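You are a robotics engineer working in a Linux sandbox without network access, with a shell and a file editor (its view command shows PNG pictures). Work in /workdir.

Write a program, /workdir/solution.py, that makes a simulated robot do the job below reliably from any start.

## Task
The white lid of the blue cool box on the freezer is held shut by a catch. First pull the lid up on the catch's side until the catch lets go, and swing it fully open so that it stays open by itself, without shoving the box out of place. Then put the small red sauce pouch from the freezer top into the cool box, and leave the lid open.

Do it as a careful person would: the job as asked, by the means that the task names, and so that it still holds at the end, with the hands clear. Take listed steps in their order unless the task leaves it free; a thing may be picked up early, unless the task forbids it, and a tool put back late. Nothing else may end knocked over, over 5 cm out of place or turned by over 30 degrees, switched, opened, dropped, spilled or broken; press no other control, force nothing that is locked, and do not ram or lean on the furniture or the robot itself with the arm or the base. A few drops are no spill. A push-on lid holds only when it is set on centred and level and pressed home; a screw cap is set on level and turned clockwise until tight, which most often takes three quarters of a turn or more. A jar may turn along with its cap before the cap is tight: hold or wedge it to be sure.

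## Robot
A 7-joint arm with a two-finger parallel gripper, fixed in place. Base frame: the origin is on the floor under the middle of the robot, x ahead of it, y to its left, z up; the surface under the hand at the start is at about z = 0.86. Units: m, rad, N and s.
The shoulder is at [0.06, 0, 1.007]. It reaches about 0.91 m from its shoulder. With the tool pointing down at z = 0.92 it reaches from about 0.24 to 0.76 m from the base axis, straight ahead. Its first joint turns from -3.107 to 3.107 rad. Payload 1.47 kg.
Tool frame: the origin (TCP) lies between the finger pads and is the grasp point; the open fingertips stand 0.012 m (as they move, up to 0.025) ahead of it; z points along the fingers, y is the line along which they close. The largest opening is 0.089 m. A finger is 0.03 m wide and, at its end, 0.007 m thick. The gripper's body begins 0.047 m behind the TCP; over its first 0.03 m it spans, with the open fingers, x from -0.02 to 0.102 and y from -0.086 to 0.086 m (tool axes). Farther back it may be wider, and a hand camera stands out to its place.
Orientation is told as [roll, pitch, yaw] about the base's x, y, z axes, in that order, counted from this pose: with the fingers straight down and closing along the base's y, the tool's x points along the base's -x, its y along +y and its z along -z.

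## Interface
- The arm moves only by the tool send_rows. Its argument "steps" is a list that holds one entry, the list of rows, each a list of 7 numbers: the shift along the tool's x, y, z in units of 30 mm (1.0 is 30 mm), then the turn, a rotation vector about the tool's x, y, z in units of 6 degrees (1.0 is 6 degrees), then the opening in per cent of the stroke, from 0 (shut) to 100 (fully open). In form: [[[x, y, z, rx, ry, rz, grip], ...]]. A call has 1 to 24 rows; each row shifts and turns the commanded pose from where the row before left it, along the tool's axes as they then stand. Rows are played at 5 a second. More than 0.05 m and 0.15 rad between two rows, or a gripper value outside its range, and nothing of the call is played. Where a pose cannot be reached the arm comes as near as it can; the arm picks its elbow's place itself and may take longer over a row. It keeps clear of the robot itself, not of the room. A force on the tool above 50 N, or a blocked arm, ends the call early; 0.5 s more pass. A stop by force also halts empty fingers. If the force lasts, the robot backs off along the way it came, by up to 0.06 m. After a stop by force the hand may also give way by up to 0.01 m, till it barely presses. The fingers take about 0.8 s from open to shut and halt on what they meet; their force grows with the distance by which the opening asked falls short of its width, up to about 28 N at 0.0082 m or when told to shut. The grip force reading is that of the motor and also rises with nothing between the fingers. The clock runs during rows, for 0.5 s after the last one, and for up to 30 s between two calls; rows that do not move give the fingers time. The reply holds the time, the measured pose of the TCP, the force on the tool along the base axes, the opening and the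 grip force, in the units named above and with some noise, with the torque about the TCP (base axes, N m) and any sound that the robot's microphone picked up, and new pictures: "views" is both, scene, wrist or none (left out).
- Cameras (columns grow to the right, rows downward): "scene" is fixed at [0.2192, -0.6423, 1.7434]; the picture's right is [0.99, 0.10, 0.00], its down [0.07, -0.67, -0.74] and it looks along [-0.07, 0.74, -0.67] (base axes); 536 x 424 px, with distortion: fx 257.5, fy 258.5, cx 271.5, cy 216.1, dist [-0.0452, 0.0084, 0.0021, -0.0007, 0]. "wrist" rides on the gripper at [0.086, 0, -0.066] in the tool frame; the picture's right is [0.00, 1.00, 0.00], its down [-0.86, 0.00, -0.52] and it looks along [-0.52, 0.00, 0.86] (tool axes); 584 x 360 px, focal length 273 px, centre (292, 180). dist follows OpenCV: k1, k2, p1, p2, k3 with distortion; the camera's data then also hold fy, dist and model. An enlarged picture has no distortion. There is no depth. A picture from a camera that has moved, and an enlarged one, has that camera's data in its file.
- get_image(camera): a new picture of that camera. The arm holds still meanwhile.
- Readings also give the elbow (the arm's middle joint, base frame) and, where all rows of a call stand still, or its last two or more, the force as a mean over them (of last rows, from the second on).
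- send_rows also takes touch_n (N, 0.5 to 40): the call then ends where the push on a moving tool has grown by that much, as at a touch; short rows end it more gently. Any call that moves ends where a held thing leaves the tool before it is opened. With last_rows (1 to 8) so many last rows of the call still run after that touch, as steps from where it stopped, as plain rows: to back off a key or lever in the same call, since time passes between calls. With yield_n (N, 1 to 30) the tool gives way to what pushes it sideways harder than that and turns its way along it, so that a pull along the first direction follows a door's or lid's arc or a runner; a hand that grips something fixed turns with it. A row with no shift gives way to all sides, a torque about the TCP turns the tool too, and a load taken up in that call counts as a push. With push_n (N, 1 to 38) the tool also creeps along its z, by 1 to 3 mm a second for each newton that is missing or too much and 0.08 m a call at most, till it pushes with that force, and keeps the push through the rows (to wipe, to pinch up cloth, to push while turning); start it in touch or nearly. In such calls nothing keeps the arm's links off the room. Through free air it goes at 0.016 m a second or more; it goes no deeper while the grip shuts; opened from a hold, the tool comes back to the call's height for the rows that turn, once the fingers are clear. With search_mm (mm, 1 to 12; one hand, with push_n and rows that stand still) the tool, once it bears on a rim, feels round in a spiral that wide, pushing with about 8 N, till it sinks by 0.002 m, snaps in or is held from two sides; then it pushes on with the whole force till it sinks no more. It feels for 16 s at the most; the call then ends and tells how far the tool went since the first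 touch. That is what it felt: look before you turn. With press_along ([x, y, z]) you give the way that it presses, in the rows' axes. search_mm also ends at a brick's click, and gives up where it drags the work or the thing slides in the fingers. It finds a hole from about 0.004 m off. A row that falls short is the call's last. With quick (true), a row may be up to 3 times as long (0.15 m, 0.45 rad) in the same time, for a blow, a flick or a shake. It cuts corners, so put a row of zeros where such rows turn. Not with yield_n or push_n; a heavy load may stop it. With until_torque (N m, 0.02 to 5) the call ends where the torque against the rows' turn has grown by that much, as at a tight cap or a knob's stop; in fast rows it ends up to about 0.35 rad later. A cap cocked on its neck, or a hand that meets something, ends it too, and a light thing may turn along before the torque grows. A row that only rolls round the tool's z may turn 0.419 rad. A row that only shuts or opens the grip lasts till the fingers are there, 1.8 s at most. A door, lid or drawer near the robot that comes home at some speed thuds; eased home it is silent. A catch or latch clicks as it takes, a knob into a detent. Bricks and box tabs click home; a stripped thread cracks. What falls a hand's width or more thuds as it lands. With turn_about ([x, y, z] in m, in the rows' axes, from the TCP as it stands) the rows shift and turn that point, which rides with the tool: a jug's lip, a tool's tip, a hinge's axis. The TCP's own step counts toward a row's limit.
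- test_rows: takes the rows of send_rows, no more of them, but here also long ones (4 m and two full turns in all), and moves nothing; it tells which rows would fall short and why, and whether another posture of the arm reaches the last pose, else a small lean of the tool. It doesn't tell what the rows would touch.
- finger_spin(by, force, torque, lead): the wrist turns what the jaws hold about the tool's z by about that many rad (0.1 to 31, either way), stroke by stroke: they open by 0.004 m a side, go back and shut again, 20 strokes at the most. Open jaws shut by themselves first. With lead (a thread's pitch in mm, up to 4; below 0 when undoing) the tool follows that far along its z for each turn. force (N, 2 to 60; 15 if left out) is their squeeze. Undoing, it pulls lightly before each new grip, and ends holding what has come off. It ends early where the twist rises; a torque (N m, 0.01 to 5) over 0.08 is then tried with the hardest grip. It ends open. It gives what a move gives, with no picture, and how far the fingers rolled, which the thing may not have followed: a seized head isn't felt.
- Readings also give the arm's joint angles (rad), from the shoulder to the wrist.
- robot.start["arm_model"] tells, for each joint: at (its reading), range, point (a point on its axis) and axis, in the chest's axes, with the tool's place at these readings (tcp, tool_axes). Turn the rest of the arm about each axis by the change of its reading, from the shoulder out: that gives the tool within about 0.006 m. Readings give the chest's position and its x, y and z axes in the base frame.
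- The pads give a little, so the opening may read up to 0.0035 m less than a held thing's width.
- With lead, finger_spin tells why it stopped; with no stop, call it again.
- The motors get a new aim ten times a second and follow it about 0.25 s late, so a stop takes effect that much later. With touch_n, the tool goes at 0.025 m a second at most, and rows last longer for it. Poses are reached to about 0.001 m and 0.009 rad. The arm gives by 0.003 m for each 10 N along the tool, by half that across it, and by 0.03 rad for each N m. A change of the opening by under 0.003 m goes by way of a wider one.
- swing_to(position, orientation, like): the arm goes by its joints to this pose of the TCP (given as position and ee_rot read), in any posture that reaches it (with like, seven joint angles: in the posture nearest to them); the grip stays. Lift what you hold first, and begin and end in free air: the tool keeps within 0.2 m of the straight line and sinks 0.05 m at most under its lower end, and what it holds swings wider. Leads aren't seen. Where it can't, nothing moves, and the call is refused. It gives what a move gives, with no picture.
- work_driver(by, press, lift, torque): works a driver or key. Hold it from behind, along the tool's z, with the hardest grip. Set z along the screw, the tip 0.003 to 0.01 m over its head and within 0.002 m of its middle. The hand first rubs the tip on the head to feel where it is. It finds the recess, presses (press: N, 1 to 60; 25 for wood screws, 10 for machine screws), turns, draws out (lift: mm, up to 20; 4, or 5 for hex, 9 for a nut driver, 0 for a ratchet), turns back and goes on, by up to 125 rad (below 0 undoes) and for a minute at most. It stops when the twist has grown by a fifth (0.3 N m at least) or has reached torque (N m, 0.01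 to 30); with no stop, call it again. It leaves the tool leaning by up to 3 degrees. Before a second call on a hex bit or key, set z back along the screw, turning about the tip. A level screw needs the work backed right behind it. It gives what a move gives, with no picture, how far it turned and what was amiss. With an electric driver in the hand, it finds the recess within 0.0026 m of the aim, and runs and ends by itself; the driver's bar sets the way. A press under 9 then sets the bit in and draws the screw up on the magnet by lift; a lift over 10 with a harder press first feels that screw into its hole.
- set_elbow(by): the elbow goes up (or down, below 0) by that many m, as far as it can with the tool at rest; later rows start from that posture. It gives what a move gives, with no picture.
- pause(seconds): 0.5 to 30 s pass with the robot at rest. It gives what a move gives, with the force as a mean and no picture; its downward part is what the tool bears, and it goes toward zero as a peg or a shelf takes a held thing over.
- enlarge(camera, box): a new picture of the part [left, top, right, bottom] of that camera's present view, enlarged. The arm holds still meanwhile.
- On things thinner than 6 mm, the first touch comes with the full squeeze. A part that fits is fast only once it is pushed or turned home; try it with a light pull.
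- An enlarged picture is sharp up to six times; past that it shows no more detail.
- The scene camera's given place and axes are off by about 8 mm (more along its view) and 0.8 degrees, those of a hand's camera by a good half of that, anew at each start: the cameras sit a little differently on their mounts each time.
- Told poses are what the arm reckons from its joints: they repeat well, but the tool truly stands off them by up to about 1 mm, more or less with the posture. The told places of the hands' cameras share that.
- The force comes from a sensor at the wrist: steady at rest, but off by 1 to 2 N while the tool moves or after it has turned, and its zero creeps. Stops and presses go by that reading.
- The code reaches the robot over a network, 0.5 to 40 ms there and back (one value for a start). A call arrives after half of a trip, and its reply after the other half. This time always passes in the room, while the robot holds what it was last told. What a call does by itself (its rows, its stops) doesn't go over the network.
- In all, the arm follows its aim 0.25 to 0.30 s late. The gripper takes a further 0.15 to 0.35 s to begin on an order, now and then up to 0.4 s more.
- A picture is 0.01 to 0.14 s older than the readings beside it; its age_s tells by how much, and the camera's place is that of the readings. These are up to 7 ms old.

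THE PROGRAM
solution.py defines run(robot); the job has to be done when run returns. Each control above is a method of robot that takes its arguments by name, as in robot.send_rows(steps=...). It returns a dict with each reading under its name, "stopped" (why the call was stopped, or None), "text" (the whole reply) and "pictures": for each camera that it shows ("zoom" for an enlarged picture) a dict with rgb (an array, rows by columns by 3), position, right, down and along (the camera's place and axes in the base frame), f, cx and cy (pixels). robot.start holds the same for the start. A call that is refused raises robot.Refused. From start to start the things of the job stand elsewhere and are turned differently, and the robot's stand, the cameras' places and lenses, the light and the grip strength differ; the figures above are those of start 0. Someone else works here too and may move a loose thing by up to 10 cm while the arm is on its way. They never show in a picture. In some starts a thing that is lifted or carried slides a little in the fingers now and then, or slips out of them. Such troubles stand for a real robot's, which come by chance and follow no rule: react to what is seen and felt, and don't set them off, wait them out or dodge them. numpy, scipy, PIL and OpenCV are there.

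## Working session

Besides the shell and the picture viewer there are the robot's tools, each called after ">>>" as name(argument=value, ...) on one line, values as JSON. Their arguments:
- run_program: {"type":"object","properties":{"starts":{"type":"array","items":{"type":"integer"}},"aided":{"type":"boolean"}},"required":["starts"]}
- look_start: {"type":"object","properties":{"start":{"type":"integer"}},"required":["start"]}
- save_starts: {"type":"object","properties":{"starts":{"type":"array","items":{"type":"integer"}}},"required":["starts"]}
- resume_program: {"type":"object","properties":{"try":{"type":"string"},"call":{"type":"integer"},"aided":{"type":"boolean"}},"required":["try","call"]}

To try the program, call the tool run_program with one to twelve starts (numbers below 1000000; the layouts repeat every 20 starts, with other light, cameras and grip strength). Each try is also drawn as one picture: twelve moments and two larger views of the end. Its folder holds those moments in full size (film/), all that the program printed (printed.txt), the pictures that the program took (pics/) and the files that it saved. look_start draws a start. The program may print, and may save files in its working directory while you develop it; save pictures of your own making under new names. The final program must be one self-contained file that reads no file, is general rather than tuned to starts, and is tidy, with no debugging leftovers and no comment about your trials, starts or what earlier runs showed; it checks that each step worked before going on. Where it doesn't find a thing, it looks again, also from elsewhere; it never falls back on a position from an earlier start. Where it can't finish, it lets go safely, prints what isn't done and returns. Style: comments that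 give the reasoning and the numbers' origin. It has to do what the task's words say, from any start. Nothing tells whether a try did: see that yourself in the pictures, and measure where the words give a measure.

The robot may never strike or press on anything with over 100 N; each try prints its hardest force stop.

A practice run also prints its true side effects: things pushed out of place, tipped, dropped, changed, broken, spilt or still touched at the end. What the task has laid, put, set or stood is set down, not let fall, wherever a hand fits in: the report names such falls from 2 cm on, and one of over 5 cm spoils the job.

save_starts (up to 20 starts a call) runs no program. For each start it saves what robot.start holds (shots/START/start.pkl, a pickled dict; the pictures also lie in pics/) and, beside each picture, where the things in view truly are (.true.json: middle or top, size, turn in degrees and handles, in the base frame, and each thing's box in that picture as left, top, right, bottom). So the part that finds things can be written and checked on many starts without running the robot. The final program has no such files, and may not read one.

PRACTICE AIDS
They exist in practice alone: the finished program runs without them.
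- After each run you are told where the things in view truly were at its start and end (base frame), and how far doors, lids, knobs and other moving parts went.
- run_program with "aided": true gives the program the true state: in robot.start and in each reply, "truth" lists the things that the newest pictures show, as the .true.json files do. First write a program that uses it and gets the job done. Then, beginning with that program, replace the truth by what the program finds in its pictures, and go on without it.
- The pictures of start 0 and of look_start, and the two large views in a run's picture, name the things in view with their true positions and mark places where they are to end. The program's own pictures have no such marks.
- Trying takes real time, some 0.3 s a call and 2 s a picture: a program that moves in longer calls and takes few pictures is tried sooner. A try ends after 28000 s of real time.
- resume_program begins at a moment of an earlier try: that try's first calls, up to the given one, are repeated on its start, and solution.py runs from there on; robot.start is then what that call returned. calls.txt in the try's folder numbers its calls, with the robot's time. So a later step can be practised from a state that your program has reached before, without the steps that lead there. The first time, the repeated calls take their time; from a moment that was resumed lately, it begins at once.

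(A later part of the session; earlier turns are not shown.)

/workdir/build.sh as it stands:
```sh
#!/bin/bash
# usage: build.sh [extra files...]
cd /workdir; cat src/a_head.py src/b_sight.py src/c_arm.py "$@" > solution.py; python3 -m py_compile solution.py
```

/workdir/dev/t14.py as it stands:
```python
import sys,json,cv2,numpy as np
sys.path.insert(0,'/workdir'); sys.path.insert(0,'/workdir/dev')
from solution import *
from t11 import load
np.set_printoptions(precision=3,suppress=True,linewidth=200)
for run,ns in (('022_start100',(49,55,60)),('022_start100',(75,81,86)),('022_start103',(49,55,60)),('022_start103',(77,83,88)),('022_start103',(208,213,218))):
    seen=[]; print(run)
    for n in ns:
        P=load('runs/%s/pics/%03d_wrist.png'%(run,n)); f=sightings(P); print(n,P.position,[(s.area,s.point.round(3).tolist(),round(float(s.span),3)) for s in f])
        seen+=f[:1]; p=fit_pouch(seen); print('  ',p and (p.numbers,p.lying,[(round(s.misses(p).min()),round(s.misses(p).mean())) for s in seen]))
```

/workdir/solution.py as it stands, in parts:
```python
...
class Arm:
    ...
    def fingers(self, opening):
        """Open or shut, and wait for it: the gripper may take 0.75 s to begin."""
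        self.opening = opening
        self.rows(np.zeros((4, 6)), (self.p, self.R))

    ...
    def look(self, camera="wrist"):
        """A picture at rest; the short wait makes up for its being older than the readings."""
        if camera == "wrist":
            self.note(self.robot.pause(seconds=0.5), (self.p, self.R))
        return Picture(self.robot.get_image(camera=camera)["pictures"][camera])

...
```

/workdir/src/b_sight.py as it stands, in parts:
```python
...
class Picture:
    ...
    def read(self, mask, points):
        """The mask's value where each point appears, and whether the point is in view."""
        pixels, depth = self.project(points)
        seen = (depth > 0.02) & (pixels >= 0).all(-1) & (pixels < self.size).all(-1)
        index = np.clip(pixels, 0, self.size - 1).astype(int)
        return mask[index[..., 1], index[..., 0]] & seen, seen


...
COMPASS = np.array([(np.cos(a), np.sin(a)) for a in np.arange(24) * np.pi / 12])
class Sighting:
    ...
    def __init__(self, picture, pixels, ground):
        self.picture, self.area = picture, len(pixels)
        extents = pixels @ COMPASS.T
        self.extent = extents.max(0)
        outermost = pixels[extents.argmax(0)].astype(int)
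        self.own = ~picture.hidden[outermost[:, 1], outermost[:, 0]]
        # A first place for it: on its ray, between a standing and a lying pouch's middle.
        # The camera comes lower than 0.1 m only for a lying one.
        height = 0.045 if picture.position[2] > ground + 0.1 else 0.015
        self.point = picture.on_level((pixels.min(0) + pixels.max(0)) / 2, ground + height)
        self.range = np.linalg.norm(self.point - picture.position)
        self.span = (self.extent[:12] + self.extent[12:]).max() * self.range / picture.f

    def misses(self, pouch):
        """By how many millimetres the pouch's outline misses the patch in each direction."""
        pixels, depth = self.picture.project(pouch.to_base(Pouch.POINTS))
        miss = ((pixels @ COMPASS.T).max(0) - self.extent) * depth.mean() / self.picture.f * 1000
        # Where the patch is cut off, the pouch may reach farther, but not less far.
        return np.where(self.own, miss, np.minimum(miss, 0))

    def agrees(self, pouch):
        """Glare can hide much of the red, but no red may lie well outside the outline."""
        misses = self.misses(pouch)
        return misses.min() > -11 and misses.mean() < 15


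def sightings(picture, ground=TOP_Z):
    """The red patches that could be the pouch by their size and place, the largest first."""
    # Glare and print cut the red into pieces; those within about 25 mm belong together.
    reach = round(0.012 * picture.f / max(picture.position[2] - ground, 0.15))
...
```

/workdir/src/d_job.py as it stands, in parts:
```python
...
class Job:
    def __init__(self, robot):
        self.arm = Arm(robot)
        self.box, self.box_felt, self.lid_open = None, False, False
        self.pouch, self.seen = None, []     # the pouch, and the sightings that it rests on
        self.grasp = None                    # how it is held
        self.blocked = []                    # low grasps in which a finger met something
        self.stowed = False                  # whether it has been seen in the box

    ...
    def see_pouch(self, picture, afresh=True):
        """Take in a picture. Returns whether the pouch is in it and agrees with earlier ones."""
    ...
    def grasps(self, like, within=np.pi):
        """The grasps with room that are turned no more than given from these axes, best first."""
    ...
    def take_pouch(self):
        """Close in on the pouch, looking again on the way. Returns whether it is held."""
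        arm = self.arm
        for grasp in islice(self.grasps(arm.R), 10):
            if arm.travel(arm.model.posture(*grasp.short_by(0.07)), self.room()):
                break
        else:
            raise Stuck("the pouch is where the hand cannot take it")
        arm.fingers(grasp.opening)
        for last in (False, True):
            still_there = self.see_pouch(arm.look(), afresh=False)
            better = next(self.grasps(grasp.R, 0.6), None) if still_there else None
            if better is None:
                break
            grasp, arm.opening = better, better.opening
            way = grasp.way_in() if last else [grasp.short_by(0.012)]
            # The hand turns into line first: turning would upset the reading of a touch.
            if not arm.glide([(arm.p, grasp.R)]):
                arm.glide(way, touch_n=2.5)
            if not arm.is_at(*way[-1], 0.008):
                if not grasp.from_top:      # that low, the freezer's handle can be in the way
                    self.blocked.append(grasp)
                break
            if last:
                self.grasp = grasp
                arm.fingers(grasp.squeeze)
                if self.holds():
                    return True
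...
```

```bash
cd /workdir && cp -r src src_bak22 && python - <<'EOF'
import re
p='src/b_sight.py'; s=open(p).read()
old='''        miss = ((pixels @ COMPASS.T).max(0) - self.extent) * depth.mean() / self.picture.f * 1000
'''
new='''        extents = pixels @ COMPASS.T
        miss = (extents.max(0) - self.extent) * depth[extents.argmax(0)] / self.picture.f * 1000
'''
assert old in s; s=s.replace(old,new)
old='''        """Glare can hide much of the red, but no red may lie well outside the outline."""
        misses = self.misses(pouch)
        return misses.min() > -11 and misses.mean() < 15
'''
new='''        """Glare can hide much of the red, but no red may lie well outside the outline.

        The camera's mounting and the pouch's soft corners account for up to 12 mm, and the
        open fingers still pass a pouch that is 15 mm off.
        """
        misses = self.misses(pouch)
        return misses.min() > -16 and misses.mean() < 15
'''
assert old in s; s=s.replace(old,new); open(p,'w').write(s)
p='src/d_job.py'; s=open(p).read()
old='''        self.blocked = []                    # low grasps in which a finger met something
'''
new=old+'''        self.doubted = []                    # places of the pouch that a close look disputed
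'''
assert old in s; s=s.replace(old,new)
old='''        arm.fingers(grasp.opening)
        for last in (False, True):
            still_there = self.see_pouch(arm.look(), afresh=False)
            better = next(self.grasps(grasp.R, 0.6), None) if still_there else None
            if better is None:
                break
'''
new='''        arm.fingers(grasp.opening)
        # Found a second time in a disputed place, it has not been moved: the close look erred.
        place = self.pouch.middle
        confirmed = any(np.linalg.norm(place - other) < 0.01 for other in self.doubted)
        for last in (False, True):
            if not (self.see_pouch(arm.look(), afresh=False) or confirmed):
                self.doubted.append(place)
                break
            better = next(self.grasps(grasp.R, 0.6), None)
            if better is None:
                break
'''
assert old in s; s=s.replace(old,new); open(p,'w').write(s)
EOF
./build.sh src/d_job.py && python -c "import solution" && awk 'length>100' solution.py | wc -l && python dev/t14.py | grep -v '^[0-9][0-9] \|^[0-9][0-9][0-9] '
```

```text
0
022_start100
   (array([0.519, 0.097, 0.373]), False, [(-3, 2)])
   (array([0.52 , 0.095, 3.476]), False, [(-4, 2), (-8, -3)])
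   (array([0.521, 0.095, 3.463]), False, [(-6, 2), (-7, -3), (-11, -4)])
022_start100
   (array([0.519, 0.097, 0.373]), False, [(-3, 2)])
   (array([0.52 , 0.095, 3.475]), False, [(-5, 2), (-8, -3)])
   (array([0.521, 0.095, 0.322]), False, [(-6, 2), (-8, -3), (-12, -4)])
022_start103
   (array([ 0.478, -0.282,  1.8  ]), False, [(-5, 3)])
   (array([ 0.476, -0.285, -1.453]), False, [(-2, 4), (-6, -1)])
   (array([ 0.475, -0.285,  1.675]), False, [(-3, 4), (-5, -1), (-10, -4)])
022_start103
   (array([ 0.478, -0.284,  1.718]), False, [(-3, 3)])
   (array([ 0.476, -0.284,  1.681]), False, [(-2, 3), (-5, -2)])
   (array([ 0.475, -0.284, -1.466]), False, [(-3, 3), (-5, -2), (-10, -4)])
022_start103
   (array([ 0.478, -0.284,  1.725]), False, [(-3, 3)])
   (array([ 0.476, -0.284,  1.685]), False, [(-2, 3), (-5, -2)])
   (array([ 0.476, -0.284, -1.465]), False, [(-3, 3), (-5, -2), (-8, -3)])
```

>>> run_program(starts=[100,103,110,111,112,113,114,115,116,117,118,119])

```text
start 100: the program ran to its end; ended at 122 s after 76 calls; force stops 0; side effects: none; picture: runs/023_start100/film.png
truly, at the start (base frame, m): cool box lid middle [0.506, 0.277, 1.187], turned to -0.0 degrees (shut 0.0, open 105.0); small chilli sauce pouch middle [0.522, 0.095, 0.92], turned -163.0 degrees; cool box middle [0.508, 0.278, 1.005], turned 0.0 degrees
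truly, at the end (base frame, m): cool box lid middle [0.505, 0.475, 1.268], turned to 105.0 degrees (shut 0.0, open 105.0); cool box middle [0.508, 0.277, 1.005], turned 0.0 degrees
truly, parts that move: cool box lid turns from 0 (shut) to 105 (open) degrees: -0 at the start, -0 to 105 on the way, 105 at the end; cool box handle turns from -96 (shut) to 96 (open) degrees: -96 at the start, -96 to -96 on the way, -96 at the end; left freezer lid turns from 0 (shut) to 56 (open) degrees: -0 at the start, -0 to -0 on the way, -0 at the end; left chest thermostat dial turns from 0 (shut) to 180 (open) degrees: 90 at the start, 90 to 90 on the way, 90 at the end

start 103: the program ran to its end; ended at 120 s after 75 calls; force stops 0; side effects: none; picture: runs/023_start103/film.png
truly, at the start (base frame, m): cool box lid middle [0.456, 0.277, 1.187], turned to -0.0 degrees (shut 0.0, open 105.0); small chilli sauce pouch middle [0.477, -0.276, 0.92], turned -83.0 degrees; cool box middle [0.458, 0.278, 1.005], turned 0.0 degrees; cool box handle middle [0.454, 0.413, 1.085], turned to -96.0 degrees (shut -96.0, open 96.0)
truly, at the end (base frame, m): cool box lid middle [0.455, 0.475, 1.268], turned to 105.0 degrees (shut 0.0, open 105.0); small chilli sauce pouch middle [0.441, 0.288, 0.947]; cool box middle [0.458, 0.277, 1.005], turned 0.0 degrees
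truly, parts that move: cool box lid turns from 0 (shut) to 105 (open) degrees: -0 at the start, -0 to 105 on the way, 105 at the end; cool box handle turns from -96 (shut) to 96 (open) degrees: -96 at the start, -96 to -96 on the way, -96 at the end; left carton flap turns from 0 (shut) to 190 (open) degrees: 234.1 at the start, 234.1 to 234.1 on the way, 234.1 at the end; front carton flap turns from 0 (shut) to 190 (open) degrees: 255.9 at the start, 255.9 to 255.9 on the way, 255.9 at the end

start 110: the program ran to its end; ended at 120 s after 74 calls; force stops 0; side effects: none; picture: runs/023_start110/film.png
truly, at the start (base frame, m): cool box lid middle [0.456, 0.277, 1.187], turned to -0.0 degrees (shut 0.0, open 105.0); small chilli sauce pouch middle [0.474, -0.259, 0.92], turned -60.0 degrees; cool box middle [0.458, 0.278, 1.005], turned 0.0 degrees
truly, at the end (base frame, m): cool box lid middle [0.455, 0.475, 1.268], turned to 105.0 degrees (shut 0.0, open 105.0); small chilli sauce pouch middle [0.439, 0.286, 0.947]; cool box middle [0.458, 0.277, 1.005], turned 0.0 degrees
truly, parts that move: cool box lid turns from 0 (shut) to 105 (open) degrees: -0 at the start, -0 to 105 on the way, 105 at the end; cool box handle turns from -96 (shut) to 96 (open) degrees: -96 at the start, -96 to -96 on the way, -96 at the end; left carton flap turns from 0 (shut) to 190 (open) degrees: 234.1 at the start, 234.1 to 234.1 on the way, 234.1 at the end; front carton flap turns from 0 (shut) to 190 (open) degrees: 255.9 at the start, 255.9 to 255.9 on the way, 255.9 at the end; left chest thermostat dial turns from 0 (shut) to 180 (open) degrees: 90 at the start, 90 to 90 on the way, 90 at the end

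start 111: the program ran to its end; ended at 119 s after 74 calls; force stops 0; side effects: none; picture: runs/023_start111/film.png
truly, at the start (base frame, m): cool box lid middle [0.506, 0.277, 1.187], turned to -0.0 degrees (shut 0.0, open 105.0); small chilli sauce pouch middle [0.378, -0.218, 0.92], turned 174.0 degrees; cool box middle [0.508, 0.278, 1.005], turned 0.0 degrees
truly, at the end (base frame, m): cool box lid middle [0.505, 0.475, 1.268], turned to 105.0 degrees (shut 0.0, open 105.0); small chilli sauce pouch middle [0.489, 0.284, 0.947]; cool box middle [0.508, 0.277, 1.005], turned 0.0 degrees
truly, parts that move: cool box lid turns from 0 (shut) to 105 (open) degrees: -0 at the start, -0 to 105 on the way, 105 at the end; cool box handle turns from -96 (shut) to 96 (open) degrees: -96 at the start, -96 to -96 on the way, -96 at the end

start 112: the program ran to its end; ended at 121 s after 74 calls; force stops 0; side effects: none; picture: runs/023_start112/film.png
truly, at the start (base frame, m): cool box lid middle [0.506, 0.327, 1.187], turned to -0.0 degrees (shut 0.0, open 105.0); small chilli sauce pouch middle [0.501, -0.262, 0.92], turned 157.0 degrees; cool box middle [0.508, 0.328, 1.005], turned 0.0 degrees
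truly, at the end (base frame, m): cool box lid middle [0.505, 0.525, 1.268], turned to 105.0 degrees (shut 0.0, open 105.0); small chilli sauce pouch middle [0.49, 0.334, 0.947]; cool box middle [0.508, 0.327, 1.005], turned 0.0 degrees
truly, parts that move: cool box lid turns from 0 (shut) to 105 (open) degrees: -0 at the start, -0 to 105 on the way, 105 at the end; cool box handle turns from -96 (shut) to 96 (open) degrees: -96 at the start, -96 to -96 on the way, -96 at the end; left carton flap turns from 0 (shut) to 190 (open) degrees: 234.1 at the start, 234.1 to 234.1 on the way, 234.1 at the end; front carton flap turns from 0 (shut) to 190 (open) degrees: 255.9 at the start, 255.9 to 255.9 on the way, 255.9 at the end

start 113: the program ran to its end; ended at 120 s after 76 calls; force stops 1, the hardest at 50 N; side effects: none; picture: runs/023_start113/film.png
truly, at the start (base frame, m): cool box lid middle [0.456, 0.277, 1.187], turned to -0.0 degrees (shut 0.0, open 105.0); small chilli sauce pouch middle [0.397, 0.069, 0.92], turned -175.0 degrees; cool box middle [0.458, 0.278, 1.005], turned 0.0 degrees; cool box handle middle [0.454, 0.413, 1.085], turned to -96.0 degrees (shut -96.0, open 96.0)
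truly, at the end (base frame, m): cool box lid middle [0.455, 0.477, 1.268], turned to 105.0 degrees (shut 0.0, open 105.0); small chilli sauce pouch middle [0.431, 0.29, 0.947]; cool box middle [0.458, 0.279, 1.005], turned 0.0 degrees
truly, parts that move: cool box lid turns from 0 (shut) to 105 (open) degrees: -0 at the start, -0 to 105 on the way, 105 at the end; cool box handle turns from -96 (shut) to 96 (open) degrees: -96 at the start, -96 to -96 on the way, -96 at the end; left chest thermostat dial turns from 0 (shut) to 180 (open) degrees: 90 at the start, 90 to 90 on the way, 90 at the end

start 114: the program ran to its end; ended at 120 s after 75 calls; force stops 0; side effects: none; picture: runs/023_start114/film.png
truly, at the start (base frame, m): cool box lid middle [0.506, 0.277, 1.187], turned to -0.0 degrees (shut 0.0, open 105.0); small chilli sauce pouch middle [0.582, -0.164, 0.92], turned -127.0 degrees; cool box middle [0.508, 0.278, 1.005], turned 0.0 degrees
truly, at the end (base frame, m): cool box lid middle [0.505, 0.475, 1.268], turned to 105.0 degrees (shut 0.0, open 105.0); small chilli sauce pouch middle [0.488, 0.264, 0.947]; cool box middle [0.508, 0.277, 1.005], turned 0.0 degrees
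truly, parts that move: cool box lid turns from 0 (shut) to 105 (open) degrees: -0 at the start, -0 to 105 on the way, 105 at the end; cool box handle turns from -96 (shut) to 96 (open) degrees: -96 at the start, -96 to -96 on the way, -96 at the end; left carton flap turns from 0 (shut) to 190 (open) degrees: 234.1 at the start, 234.1 to 234.1 on the way, 234.1 at the end; left freezer lid turns from 0 (shut) to 56 (open) degrees: -0 at the start, -0 to -0 on the way, -0 at the end; left chest thermostat dial turns from 0 (shut) to 180 (open) degrees: 90 at the start, 90 to 90 on the way, 90 at the end

start 115: the program ran to its end; ended at 114 s after 74 calls; force stops 0; side effects: none; picture: runs/023_start115/film.png
truly, at the start (base frame, m): cool box lid middle [0.233, 0.553, 1.187], turned to -0.0 degrees (shut 0.0, open 105.0); small chilli sauce pouch middle [0.572, 0.145, 0.92], turned 152.0 degrees; cool box middle [0.233, 0.555, 1.005], turned 45.0 degrees
truly, at the end (base frame, m): cool box lid middle [0.092, 0.693, 1.268], turned to 105.0 degrees (shut 0.0, open 105.0); small chilli sauce pouch middle [0.217, 0.562, 0.947]; cool box middle [0.234, 0.555, 1.005], turned 45.0 degrees
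truly, parts that move: cool box lid turns from 0 (shut) to 105 (open) degrees: -0 at the start, -0 to 105 on the way, 105 at the end; cool box handle turns from -96 (shut) to 96 (open) degrees: -96 at the start, -96 to -96 on the way, -96 at the end; left carton flap turns from 0 (shut) to 190 (open) degrees: 234.1 at the start, 234.1 to 234.1 on the way, 234.1 at the end

start 116: the program ran to its end; ended at 117 s after 76 calls; force stops 0; side effects: none; picture: runs/023_start116/film.png
truly, at the start (base frame, m): cool box lid middle [0.506, 0.327, 1.187], turned to -0.0 degrees (shut 0.0, open 105.0); small chilli sauce pouch middle [0.499, 0.127, 0.92], turned -133.0 degrees; cool box middle [0.508, 0.328, 1.005], turned 0.0 degrees
truly, at the end (base frame, m): cool box lid middle [0.505, 0.525, 1.268], turned to 105.0 degrees (shut 0.0, open 105.0); cool box middle [0.508, 0.327, 1.005], turned 0.0 degrees
truly, parts that move: cool box lid turns from 0 (shut) to 105 (open) degrees: -0 at the start, -0 to 105 on the way, 105 at the end; cool box handle turns from -96 (shut) to 96 (open) degrees: -96 at the start, -96 to -96 on the way, -96 at the end; left chest thermostat dial turns from 0 (shut) to 180 (open) degrees: 90 at the start, 90 to 90 on the way, 90 at the end; left freezer lid turns from 0 (shut) to 56 (open) degrees: -0 at the start, -0 to -0 on the way, -0 at the end

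start 117: the program ran to its end; ended at 142 s after 85 calls; force stops 0; side effects: none; picture: runs/023_start117/film.png
truly, at the start (base frame, m): cool box lid middle [0.589, -0.127, 1.187], turned to -0.0 degrees (shut 0.0, open 105.0); small chilli sauce pouch middle [0.416, -0.348, 0.92], turned 67.0 degrees; cool box middle [0.59, -0.127, 1.005], turned -45.0 degrees; cool box handle middle [0.684, -0.029, 1.085], turned to -96.0 degrees (shut -96.0, open 96.0)
truly, at the end (base frame, m): cool box lid middle [0.729, 0.014, 1.268], turned to 105.0 degrees (shut 0.0, open 105.0); small chilli sauce pouch middle [0.596, -0.11, 0.947]; cool box middle [0.59, -0.128, 1.005], turned -45.0 degrees
truly, parts that move: cool box lid turns from 0 (shut) to 105 (open) degrees: -0 at the start, -0 to 105 on the way, 105 at the end; cool box handle turns from -96 (shut) to 96 (open) degrees: -96 at the start, -96 to -96 on the way, -96 at the end; left freezer lid turns from 0 (shut) to 56 (open) degrees: -0 at the start, -0 to -0 on the way, -0 at the end

start 118: the program ran to its end; ended at 121 s after 76 calls; force stops 0; side effects: none; picture: runs/023_start118/film.png
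truly, at the start (base frame, m): cool box lid middle [0.506, 0.277, 1.187], turned to -0.0 degrees (shut 0.0, open 105.0); small chilli sauce pouch middle [0.603, -0.234, 0.92], turned -82.0 degrees; cool box middle [0.508, 0.278, 1.005], turned 0.0 degrees; cool box handle middle [0.504, 0.413, 1.085], turned to -96.0 degrees (shut -96.0, open 96.0)
truly, at the end (base frame, m): cool box lid middle [0.505, 0.475, 1.268], turned to 105.0 degrees (shut 0.0, open 105.0); small chilli sauce pouch middle [0.49, 0.29, 0.947]; cool box middle [0.508, 0.277, 1.005], turned 0.0 degrees
truly, parts that move: cool box lid turns from 0 (shut) to 105 (open) degrees: -0 at the start, -0 to 105 on the way, 105 at the end; cool box handle turns from -96 (shut) to 96 (open) degrees: -96 at the start, -96 to -96 on the way, -96 at the end; left carton flap turns from 0 (shut) to 190 (open) degrees: 234.1 at the start, 234.1 to 234.1 on the way, 234.1 at the end; front carton flap turns from 0 (shut) to 190 (open) degrees: 255.9 at the start, 255.9 to 255.9 on the way, 255.9 at the end; left freezer lid turns from 0 (shut) to 56 (open) degrees: -0 at the start, -0 to -0 on the way, -0 at the end

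start 119: the program ran to its end; ended at 119 s after 76 calls; force stops 0; side effects: none; picture: runs/023_start119/film.png
truly, at the start (base frame, m): cool box lid middle [0.303, 0.483, 1.187], turned to -0.0 degrees (shut 0.0, open 105.0); small chilli sauce pouch middle [0.361, 0.258, 0.92], turned -40.0 degrees; cool box middle [0.304, 0.484, 1.005], turned 45.0 degrees
truly, at the end (base frame, m): cool box lid middle [0.163, 0.623, 1.268], turned to 105.0 degrees (shut 0.0, open 105.0); small chilli sauce pouch middle [0.281, 0.507, 0.947]; cool box middle [0.305, 0.484, 1.005], turned 45.0 degrees
truly, parts that move: cool box lid turns from 0 (shut) to 105 (open) degrees: -0 at the start, -0 to 105 on the way, 105 at the end; cool box handle turns from -96 (shut) to 96 (open) degrees: -96 at the start, -96 to -96 on the way, -96 at the end
```

```bash
cd /workdir && cat runs/023_start113/calls.txt | cut -c1-260; cat runs/023_start113/printed.txt; ls runs/023_start113/pics runs/023_start113/film
```

```text
1 1.6 s send_rows
2 3.2 s send_rows
3 4.2 s pause
4 4.2 s get_image
5 4.3 s get_image
6 9.1 s send_rows
7 10.6 s swing_to
8 12.0 s swing_to
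9 13.5 s swing_to
10 15.1 s swing_to
11 16.3 s swing_to
12 17.3 s pause
13 17.3 s get_image
14 19.5 s send_rows
15 20.9 s swing_to
16 22.3 s swing_to
17 23.3 s pause
18 23.3 s get_image
19 27.9 s send_rows
20 31.7 s send_rows
21 32.4 s send_rows
22 33.5 s pause
23 35.1 s send_rows
24 36.3 s pause
25 41.6 s send_rows
26 47.0 s send_rows
27 48.3 s send_rows
28 50.0 s send_rows
29 52.6 s send_rows
30 54.0 s swing_to
31 55.5 s swing_to
32 57.0 s swing_to
33 58.0 s pause
34 58.0 s get_image
35 59.4 s send_rows
36 60.9 s swing_to
37 62.4 s swing_to
38 63.8 s swing_to
39 64.8 s pause
40 64.8 s get_image
41 66.2 s swing_to
42 67.1 s swing_to
43 69.1 s send_rows
44 70.1 s pause
45 70.1 s get_image
46 71.0 s send_rows
47 73.9 s send_rows
48 74.9 s pause
49 74.9 s get_image
50 75.9 s send_rows
51 79.3 s send_rows
52 81.4 s send_rows
53 82.8 s send_rows
54 87.4 s send_rows
55 88.4 s pause
56 88.4 s get_image
57 91.0 s send_rows
58 92.1 s pause
59 96.3 s send_rows
60 97.4 s pause
61 99.7 s send_rows
62 100.8 s pause
63 102.2 s send_rows
64 103.3 s pause
65 106.7 s send_rows
66 108.0 s swing_to
67 109.2 s swing_to
68 110.2 s pause
69 110.2 s get_image
70 112.0 s send_rows
71 113.5 s swing_to
72 114.9 s swing_to
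73 117.1 s swing_to
74 119.0 s swing_to
75 120.0 s pause
76 120.1 s get_image
runs/023_start113/film:
00_0s.png
01_11s.png
02_22s.png
03_28s.png
04_42s.png
05_53s.png
06_64s.png
07_75s.png
08_87s.png
09_96s.png
10_108s.png
11_120s.png

runs/023_start113/pics:
000_scene.json
000_scene.png
000_wrist.json
000_wrist.png
004_wrist.json
004_wrist.png
005_scene.json
005_scene.png
015_wrist.json
015_wrist.png
021_wrist.json
021_wrist.png
043_wrist.json
043_wrist.png
050_wrist.json
050_wrist.png
056_wrist.json
056_wrist.png
061_wrist.json
061_wrist.png
070_wrist.json
070_wrist.png
086_wrist.json
086_wrist.png
094_wrist.json
094_wrist.png
```

View /workdir/runs/023_start113/film.png

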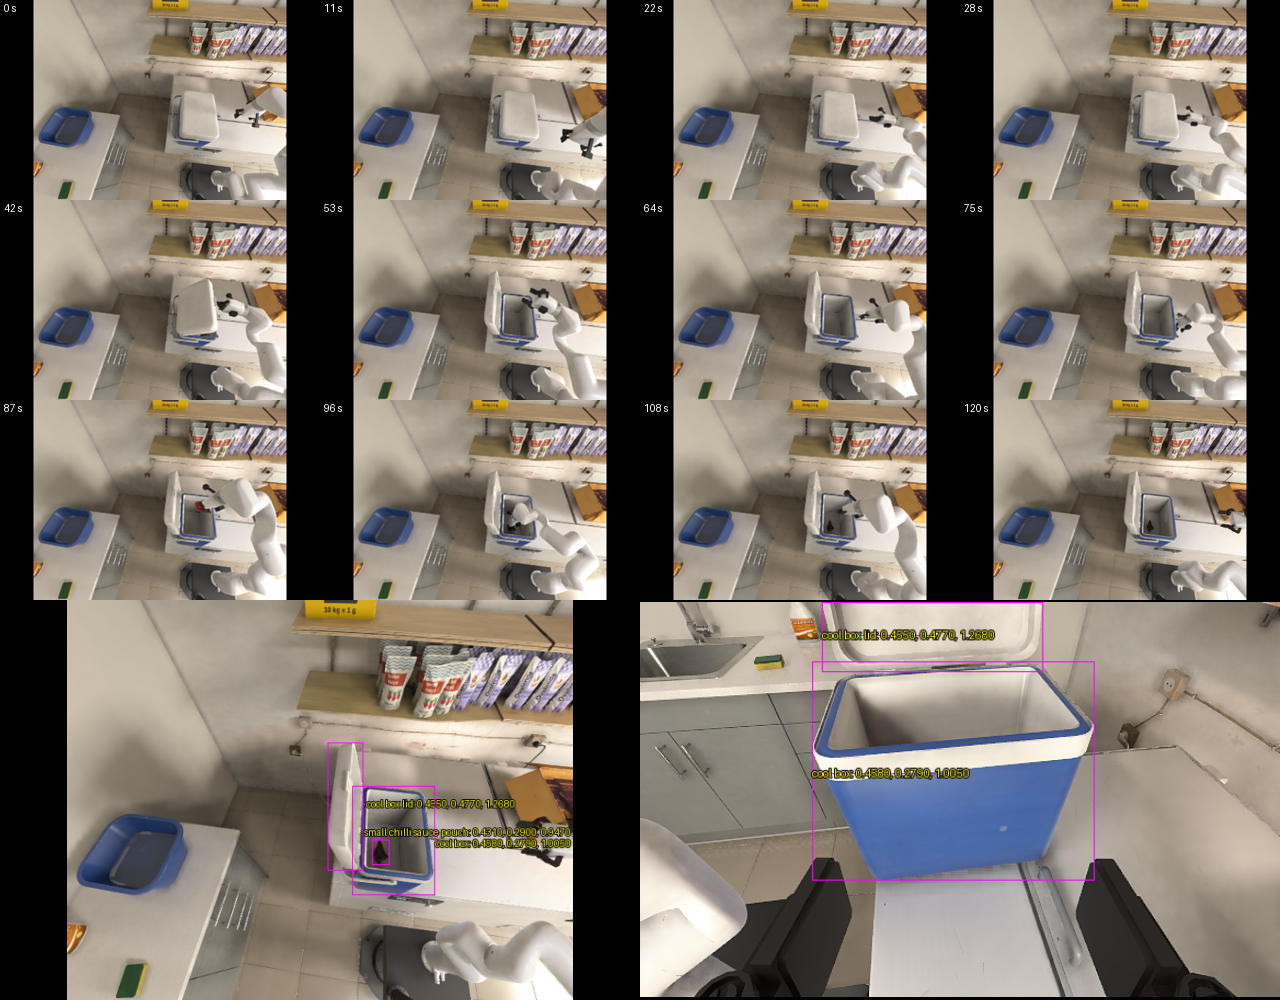

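```bash
cd /workdir && cat dev/wrap.py | head -70; ./build.sh src/d_job.py dev/wrap.py; diff <(cut -d' ' -f4 runs/023_start113/calls.txt) <(cut -d' ' -f4 runs/023_start116/calls.txt); paste runs/023_start113/calls.txt runs/023_start116/calls.txt runs/023_start118/calls.txt
```

```text
# ======== development wrapper (not part of the program)
import pickle as _pk, time as _time, traceback as _tb
np.set_printoptions(precision=3,suppress=True,linewidth=200)
_f=open('log.txt','w')
def _say(*a): print(*a,file=_f); _f.flush()
_PO='small chilli sauce pouch'
class _Spy:
    def __init__(s,robot): s._r=robot; s.start=robot.start; s.Refused=robot.Refused; s.n=0; s.truth={}; s._see(robot.start)
    def _see(s,r):
        for t in r.get('truth') or []: s.truth[t['name']]=t
    def __getattr__(s,name):
        f=getattr(s._r,name)
        def g(**kw):
            s.n+=1
            try: r=f(**kw)
            except s.Refused as e:
                _say(' #%d %s REFUSED %s'%(s.n,name,e)); raise
            s._see(r)
            T={t['name']:t for t in r.get('truth') or []}; x=''
            if _PO in T: t=T[_PO]; x+=' pouch %s y%s t%s'%(t['centre'],t.get('yaw','-'),t.get('tilt','-'))
            if _PO in T and 'yaw' not in T[_PO] and 'ee_rot' in r and r['finger_gap']<0.07 and np.linalg.norm(np.array(T[_PO]['centre'])-r['position'])<.11 and kw.get('steps',[[[99]*7]])[0][-1][6]<42:
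                x+=' INHAND %s'%(((np.array(T[_PO]['centre'])-r['position'])@(Rotation.from_euler('xyz',r['ee_rot']).as_matrix()@TOOL_DOWN))*1000).round()
            if 'cool box lid' in T and T['cool box lid']['now']<104 and T['cool box lid']['now']>0.1: x+=' lid %s'%T['cool box lid']['now']
            if name=='get_image': _say(' #%d pic %s%s'%(s.n,kw.get('camera'),x))
            elif name=='pause': _say(' #%d pause F%s%s%s'%(s.n,r.get('mean force'),x,' HEARD '+str(r['heard']) if r.get('heard') else ''))
            elif 'position' in r:
                _say(' #%d %s t%.1f p%s F%s gap %.4f q%s%s%s%s'%(s.n,name[:5],r['time'],np.array(r['position']),r['ft_force'],r['finger_gap'],np.round(r['joint angles'],1).tolist(),x,' HEARD '+str(r['heard']) if r.get('heard') else '',' STOP '+r['stopped'][:60] if r['stopped'] else ''))
            return r
        return g
_spy=None
def _log(obj,name,fmt=lambda o,*a:''):
    if (name not in obj) if isinstance(obj,dict) else not hasattr(obj,name): return
    f=obj[name] if isinstance(obj,dict) else getattr(obj,name)
    def g(*a,**k):
        t0=_time.process_time(); out=f(*a,**k); _say('>> %s (%.1fs)'%(name,_time.process_time()-t0),fmt(out,*a)); return out
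    if isinstance(obj,dict): obj[name]=g
    else: setattr(obj,name,g)
def _err(n,name):
    s='%s %.1f'%(n[:2],np.degrees(n[2])); t=_spy.truth.get(name)
    if t and 'yaw' not in t: s+=' err %s'%((n[:2]-t['centre'][:2])*1000).round()
    if t and 'yaw' in t: s+=' ERR %s'%np.array([*(n[:2]-t['centre'][:2])*1000,(np.degrees(n[2])-t['yaw']+90)%180-90]).round(1)
    return s
_log(globals(),'fit_box',lambda o,*a:_err(o[0].numbers,'cool box')+' share %.2f n=%d'%(o[1],len(a[0])))
_log(globals(),'fit_pouch',lambda o,*a:(_err(o.numbers,_PO)+(' LYING' if o.lying else '')+' miss %s'%np.round([[s.misses(o).min(),s.misses(o).mean()] for s in a[0]]).astype(int).tolist()) if o else 'NONE n=%d'%len(a[0]))
_log(globals(),'fit_rim',lambda o,*a:o and _err(o.numbers,'cool box')+' moved %.3f'%o.distance_from(a[1]))
for _n in ('box_is_there','rim_shows'): _log(globals(),_n,lambda o,*a:o)
for _n in [k for k,v in vars(Job).items() if callable(v) and k not in('__init__','room','outward','places_to_look','see_pouch','holds','grasps','do','let_go')]:
    _log(Job,_n,lambda o,*a:(o if isinstance(o,(bool,np.bool_,str,float)) else '' if o is not None else None))
_log(Job,'touch_box',lambda o,*a:_err(a[0].box.numbers,'cool box'))
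_run=run
def run(robot):
    global _spy
    _spy=_Spy(robot); _run(_spy)
11d10
< swing_to
40a40
> swing_to
1 1.6 s send_rows	1 1.6 s send_rows	1 1.6 s send_rows
2 3.2 s send_rows	2 2.5 s send_rows	2 2.7 s send_rows
3 4.2 s pause	3 3.5 s pause	3 3.7 s pause
4 4.2 s get_image	4 3.5 s get_image	4 3.7 s get_image
5 4.3 s get_image	5 3.6 s get_image	5 3.8 s get_image
6 9.1 s send_rows	6 8.9 s send_rows	6 8.9 s send_rows
7 10.6 s swing_to	7 10.3 s swing_to	7 10.2 s swing_to
8 12.0 s swing_to	8 11.6 s swing_to	8 11.6 s swing_to
9 13.5 s swing_to	9 12.9 s swing_to	9 12.9 s swing_to
10 15.1 s swing_to	10 14.2 s swing_to	10 14.2 s swing_to
11 16.3 s swing_to	11 15.3 s pause	11 15.2 s pause
12 17.3 s pause	12 15.3 s get_image	12 15.2 s get_image
13 17.3 s get_image	13 17.7 s send_rows	13 17.6 s send_rows
14 19.5 s send_rows	14 19.1 s swing_to	14 19.1 s swing_to
15 20.9 s swing_to	15 20.5 s swing_to	15 20.5 s swing_to
16 22.3 s swing_to	16 21.5 s pause	16 21.5 s pause
17 23.3 s pause	17 21.6 s get_image	17 21.5 s get_image
18 23.3 s get_image	18 26.1 s send_rows	18 26.1 s send_rows
19 27.9 s send_rows	19 29.4 s send_rows	19 29.0 s send_rows
20 31.7 s send_rows	20 30.1 s send_rows	20 29.7 s send_rows
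21 32.4 s send_rows	21 31.2 s pause	21 30.8 s pause
22 33.5 s pause	22 32.9 s send_rows	22 32.5 s send_rows
23 35.1 s send_rows	23 34.0 s pause	23 33.5 s pause
24 36.3 s pause	24 39.3 s send_rows	24 38.9 s send_rows
25 41.6 s send_rows	25 44.6 s send_rows	25 44.2 s send_rows
26 47.0 s send_rows	26 46.0 s send_rows	26 45.6 s send_rows
27 48.3 s send_rows	27 47.5 s send_rows	27 47.1 s send_rows
28 50.0 s send_rows	28 50.0 s send_rows	28 49.5 s send_rows
29 52.6 s send_rows	29 51.5 s swing_to	29 51.7 s swing_to
30 54.0 s swing_to	30 52.8 s swing_to	30 53.1 s swing_to
31 55.5 s swing_to	31 54.2 s swing_to	31 54.7 s swing_to
32 57.0 s swing_to	32 55.2 s pause	32 55.7 s pause
33 58.0 s pause	33 55.3 s get_image	33 55.7 s get_image
34 58.0 s get_image	34 56.7 s send_rows	34 57.8 s send_rows
35 59.4 s send_rows	35 58.1 s swing_to	35 59.3 s swing_to
36 60.9 s swing_to	36 59.5 s swing_to	36 60.7 s swing_to
37 62.4 s swing_to	37 61.0 s swing_to	37 62.2 s swing_to
38 63.8 s swing_to	38 62.0 s pause	38 63.2 s pause
39 64.8 s pause	39 62.0 s get_image	39 63.2 s get_image
40 64.8 s get_image	40 63.3 s swing_to	40 64.6 s swing_to
41 66.2 s swing_to	41 64.5 s swing_to	41 65.9 s swing_to
42 67.1 s swing_to	42 65.5 s swing_to	42 67.8 s send_rows
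43 69.1 s send_rows	43 67.4 s send_rows	43 68.8 s pause
44 70.1 s pause	44 68.4 s pause	44 68.8 s get_image
45 70.1 s get_image	45 68.4 s get_image	45 69.7 s send_rows
46 71.0 s send_rows	46 69.3 s send_rows	46 72.6 s send_rows
47 73.9 s send_rows	47 72.1 s send_rows	47 73.6 s pause
48 74.9 s pause	48 73.2 s pause	48 73.6 s get_image
49 74.9 s get_image	49 73.2 s get_image	49 74.5 s send_rows
50 75.9 s send_rows	50 74.0 s send_rows	50 77.9 s send_rows
51 79.3 s send_rows	51 77.4 s send_rows	51 80.0 s send_rows
52 81.4 s send_rows	52 79.5 s send_rows	52 81.7 s send_rows
53 82.8 s send_rows	53 81.1 s send_rows	53 87.0 s send_rows
54 87.4 s send_rows	54 85.8 s send_rows	54 88.0 s pause
55 88.4 s pause	55 86.8 s pause	55 88.0 s get_image
56 88.4 s get_image	56 86.8 s get_image	56 90.6 s send_rows
57 91.0 s send_rows	57 89.4 s send_rows	57 91.7 s pause
58 92.1 s pause	58 90.5 s pause	58 95.9 s send_rows
59 96.3 s send_rows	59 94.6 s send_rows	59 97.0 s pause
60 97.4 s pause	60 95.7 s pause	60 99.4 s send_rows
61 99.7 s send_rows	61 97.9 s send_rows	61 100.5 s pause
62 100.8 s pause	62 99.0 s pause	62 101.8 s send_rows
63 102.2 s send_rows	63 100.3 s send_rows	63 102.9 s pause
64 103.3 s pause	64 101.4 s pause	64 106.3 s send_rows
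65 106.7 s send_rows	65 104.8 s send_rows	65 107.7 s swing_to
66 108.0 s swing_to	66 106.1 s swing_to	66 109.0 s swing_to
67 109.2 s swing_to	67 107.4 s swing_to	67 110.2 s swing_to
68 110.2 s pause	68 108.4 s pause	68 111.2 s pause
69 110.2 s get_image	69 108.4 s get_image	69 111.2 s get_image
70 112.0 s send_rows	70 110.2 s send_rows	70 113.2 s send_rows
71 113.5 s swing_to	71 111.5 s swing_to	71 115.4 s swing_to
72 114.9 s swing_to	72 113.0 s swing_to	72 116.8 s swing_to
73 117.1 s swing_to	73 114.5 s swing_to	73 118.2 s swing_to
74 119.0 s swing_to	74 115.6 s swing_to	74 120.1 s swing_to
75 120.0 s pause	75 116.6 s pause	75 121.1 s pause
76 120.1 s get_image	76 116.6 s get_image	76 121.1 s get_image
```

>>> run_program(starts=[113])

```text
start 113: the program ran to its end; ended at 166 s after 109 calls; force stops 1, the hardest at 50 N; side effects: none; picture: runs/024_start113/film.png
truly, at the start (base frame, m): cool box lid middle [0.456, 0.277, 1.187], turned to -0.0 degrees (shut 0.0, open 105.0); small chilli sauce pouch middle [0.397, 0.069, 0.92], turned -175.0 degrees; cool box middle [0.458, 0.278, 1.005], turned 0.0 degrees; cool box handle middle [0.454, 0.413, 1.085], turned to -96.0 degrees (shut -96.0, open 96.0)
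truly, at the end (base frame, m): cool box lid middle [0.456, 0.477, 1.268], turned to 105.0 degrees (shut 0.0, open 105.0); small chilli sauce pouch middle [0.437, 0.278, 0.947]; cool box middle [0.458, 0.279, 1.005], turned 0.0 degrees
truly, parts that move: cool box lid turns from 0 (shut) to 105 (open) degrees: -0 at the start, -0 to 105 on the way, 105 at the end; cool box handle turns from -96 (shut) to 96 (open) degrees: -96 at the start, -96 to -96 on the way, -96 at the end; left chest thermostat dial turns from 0 (shut) to 180 (open) degrees: 90 at the start, 90 to 90 on the way, 90 at the end
```

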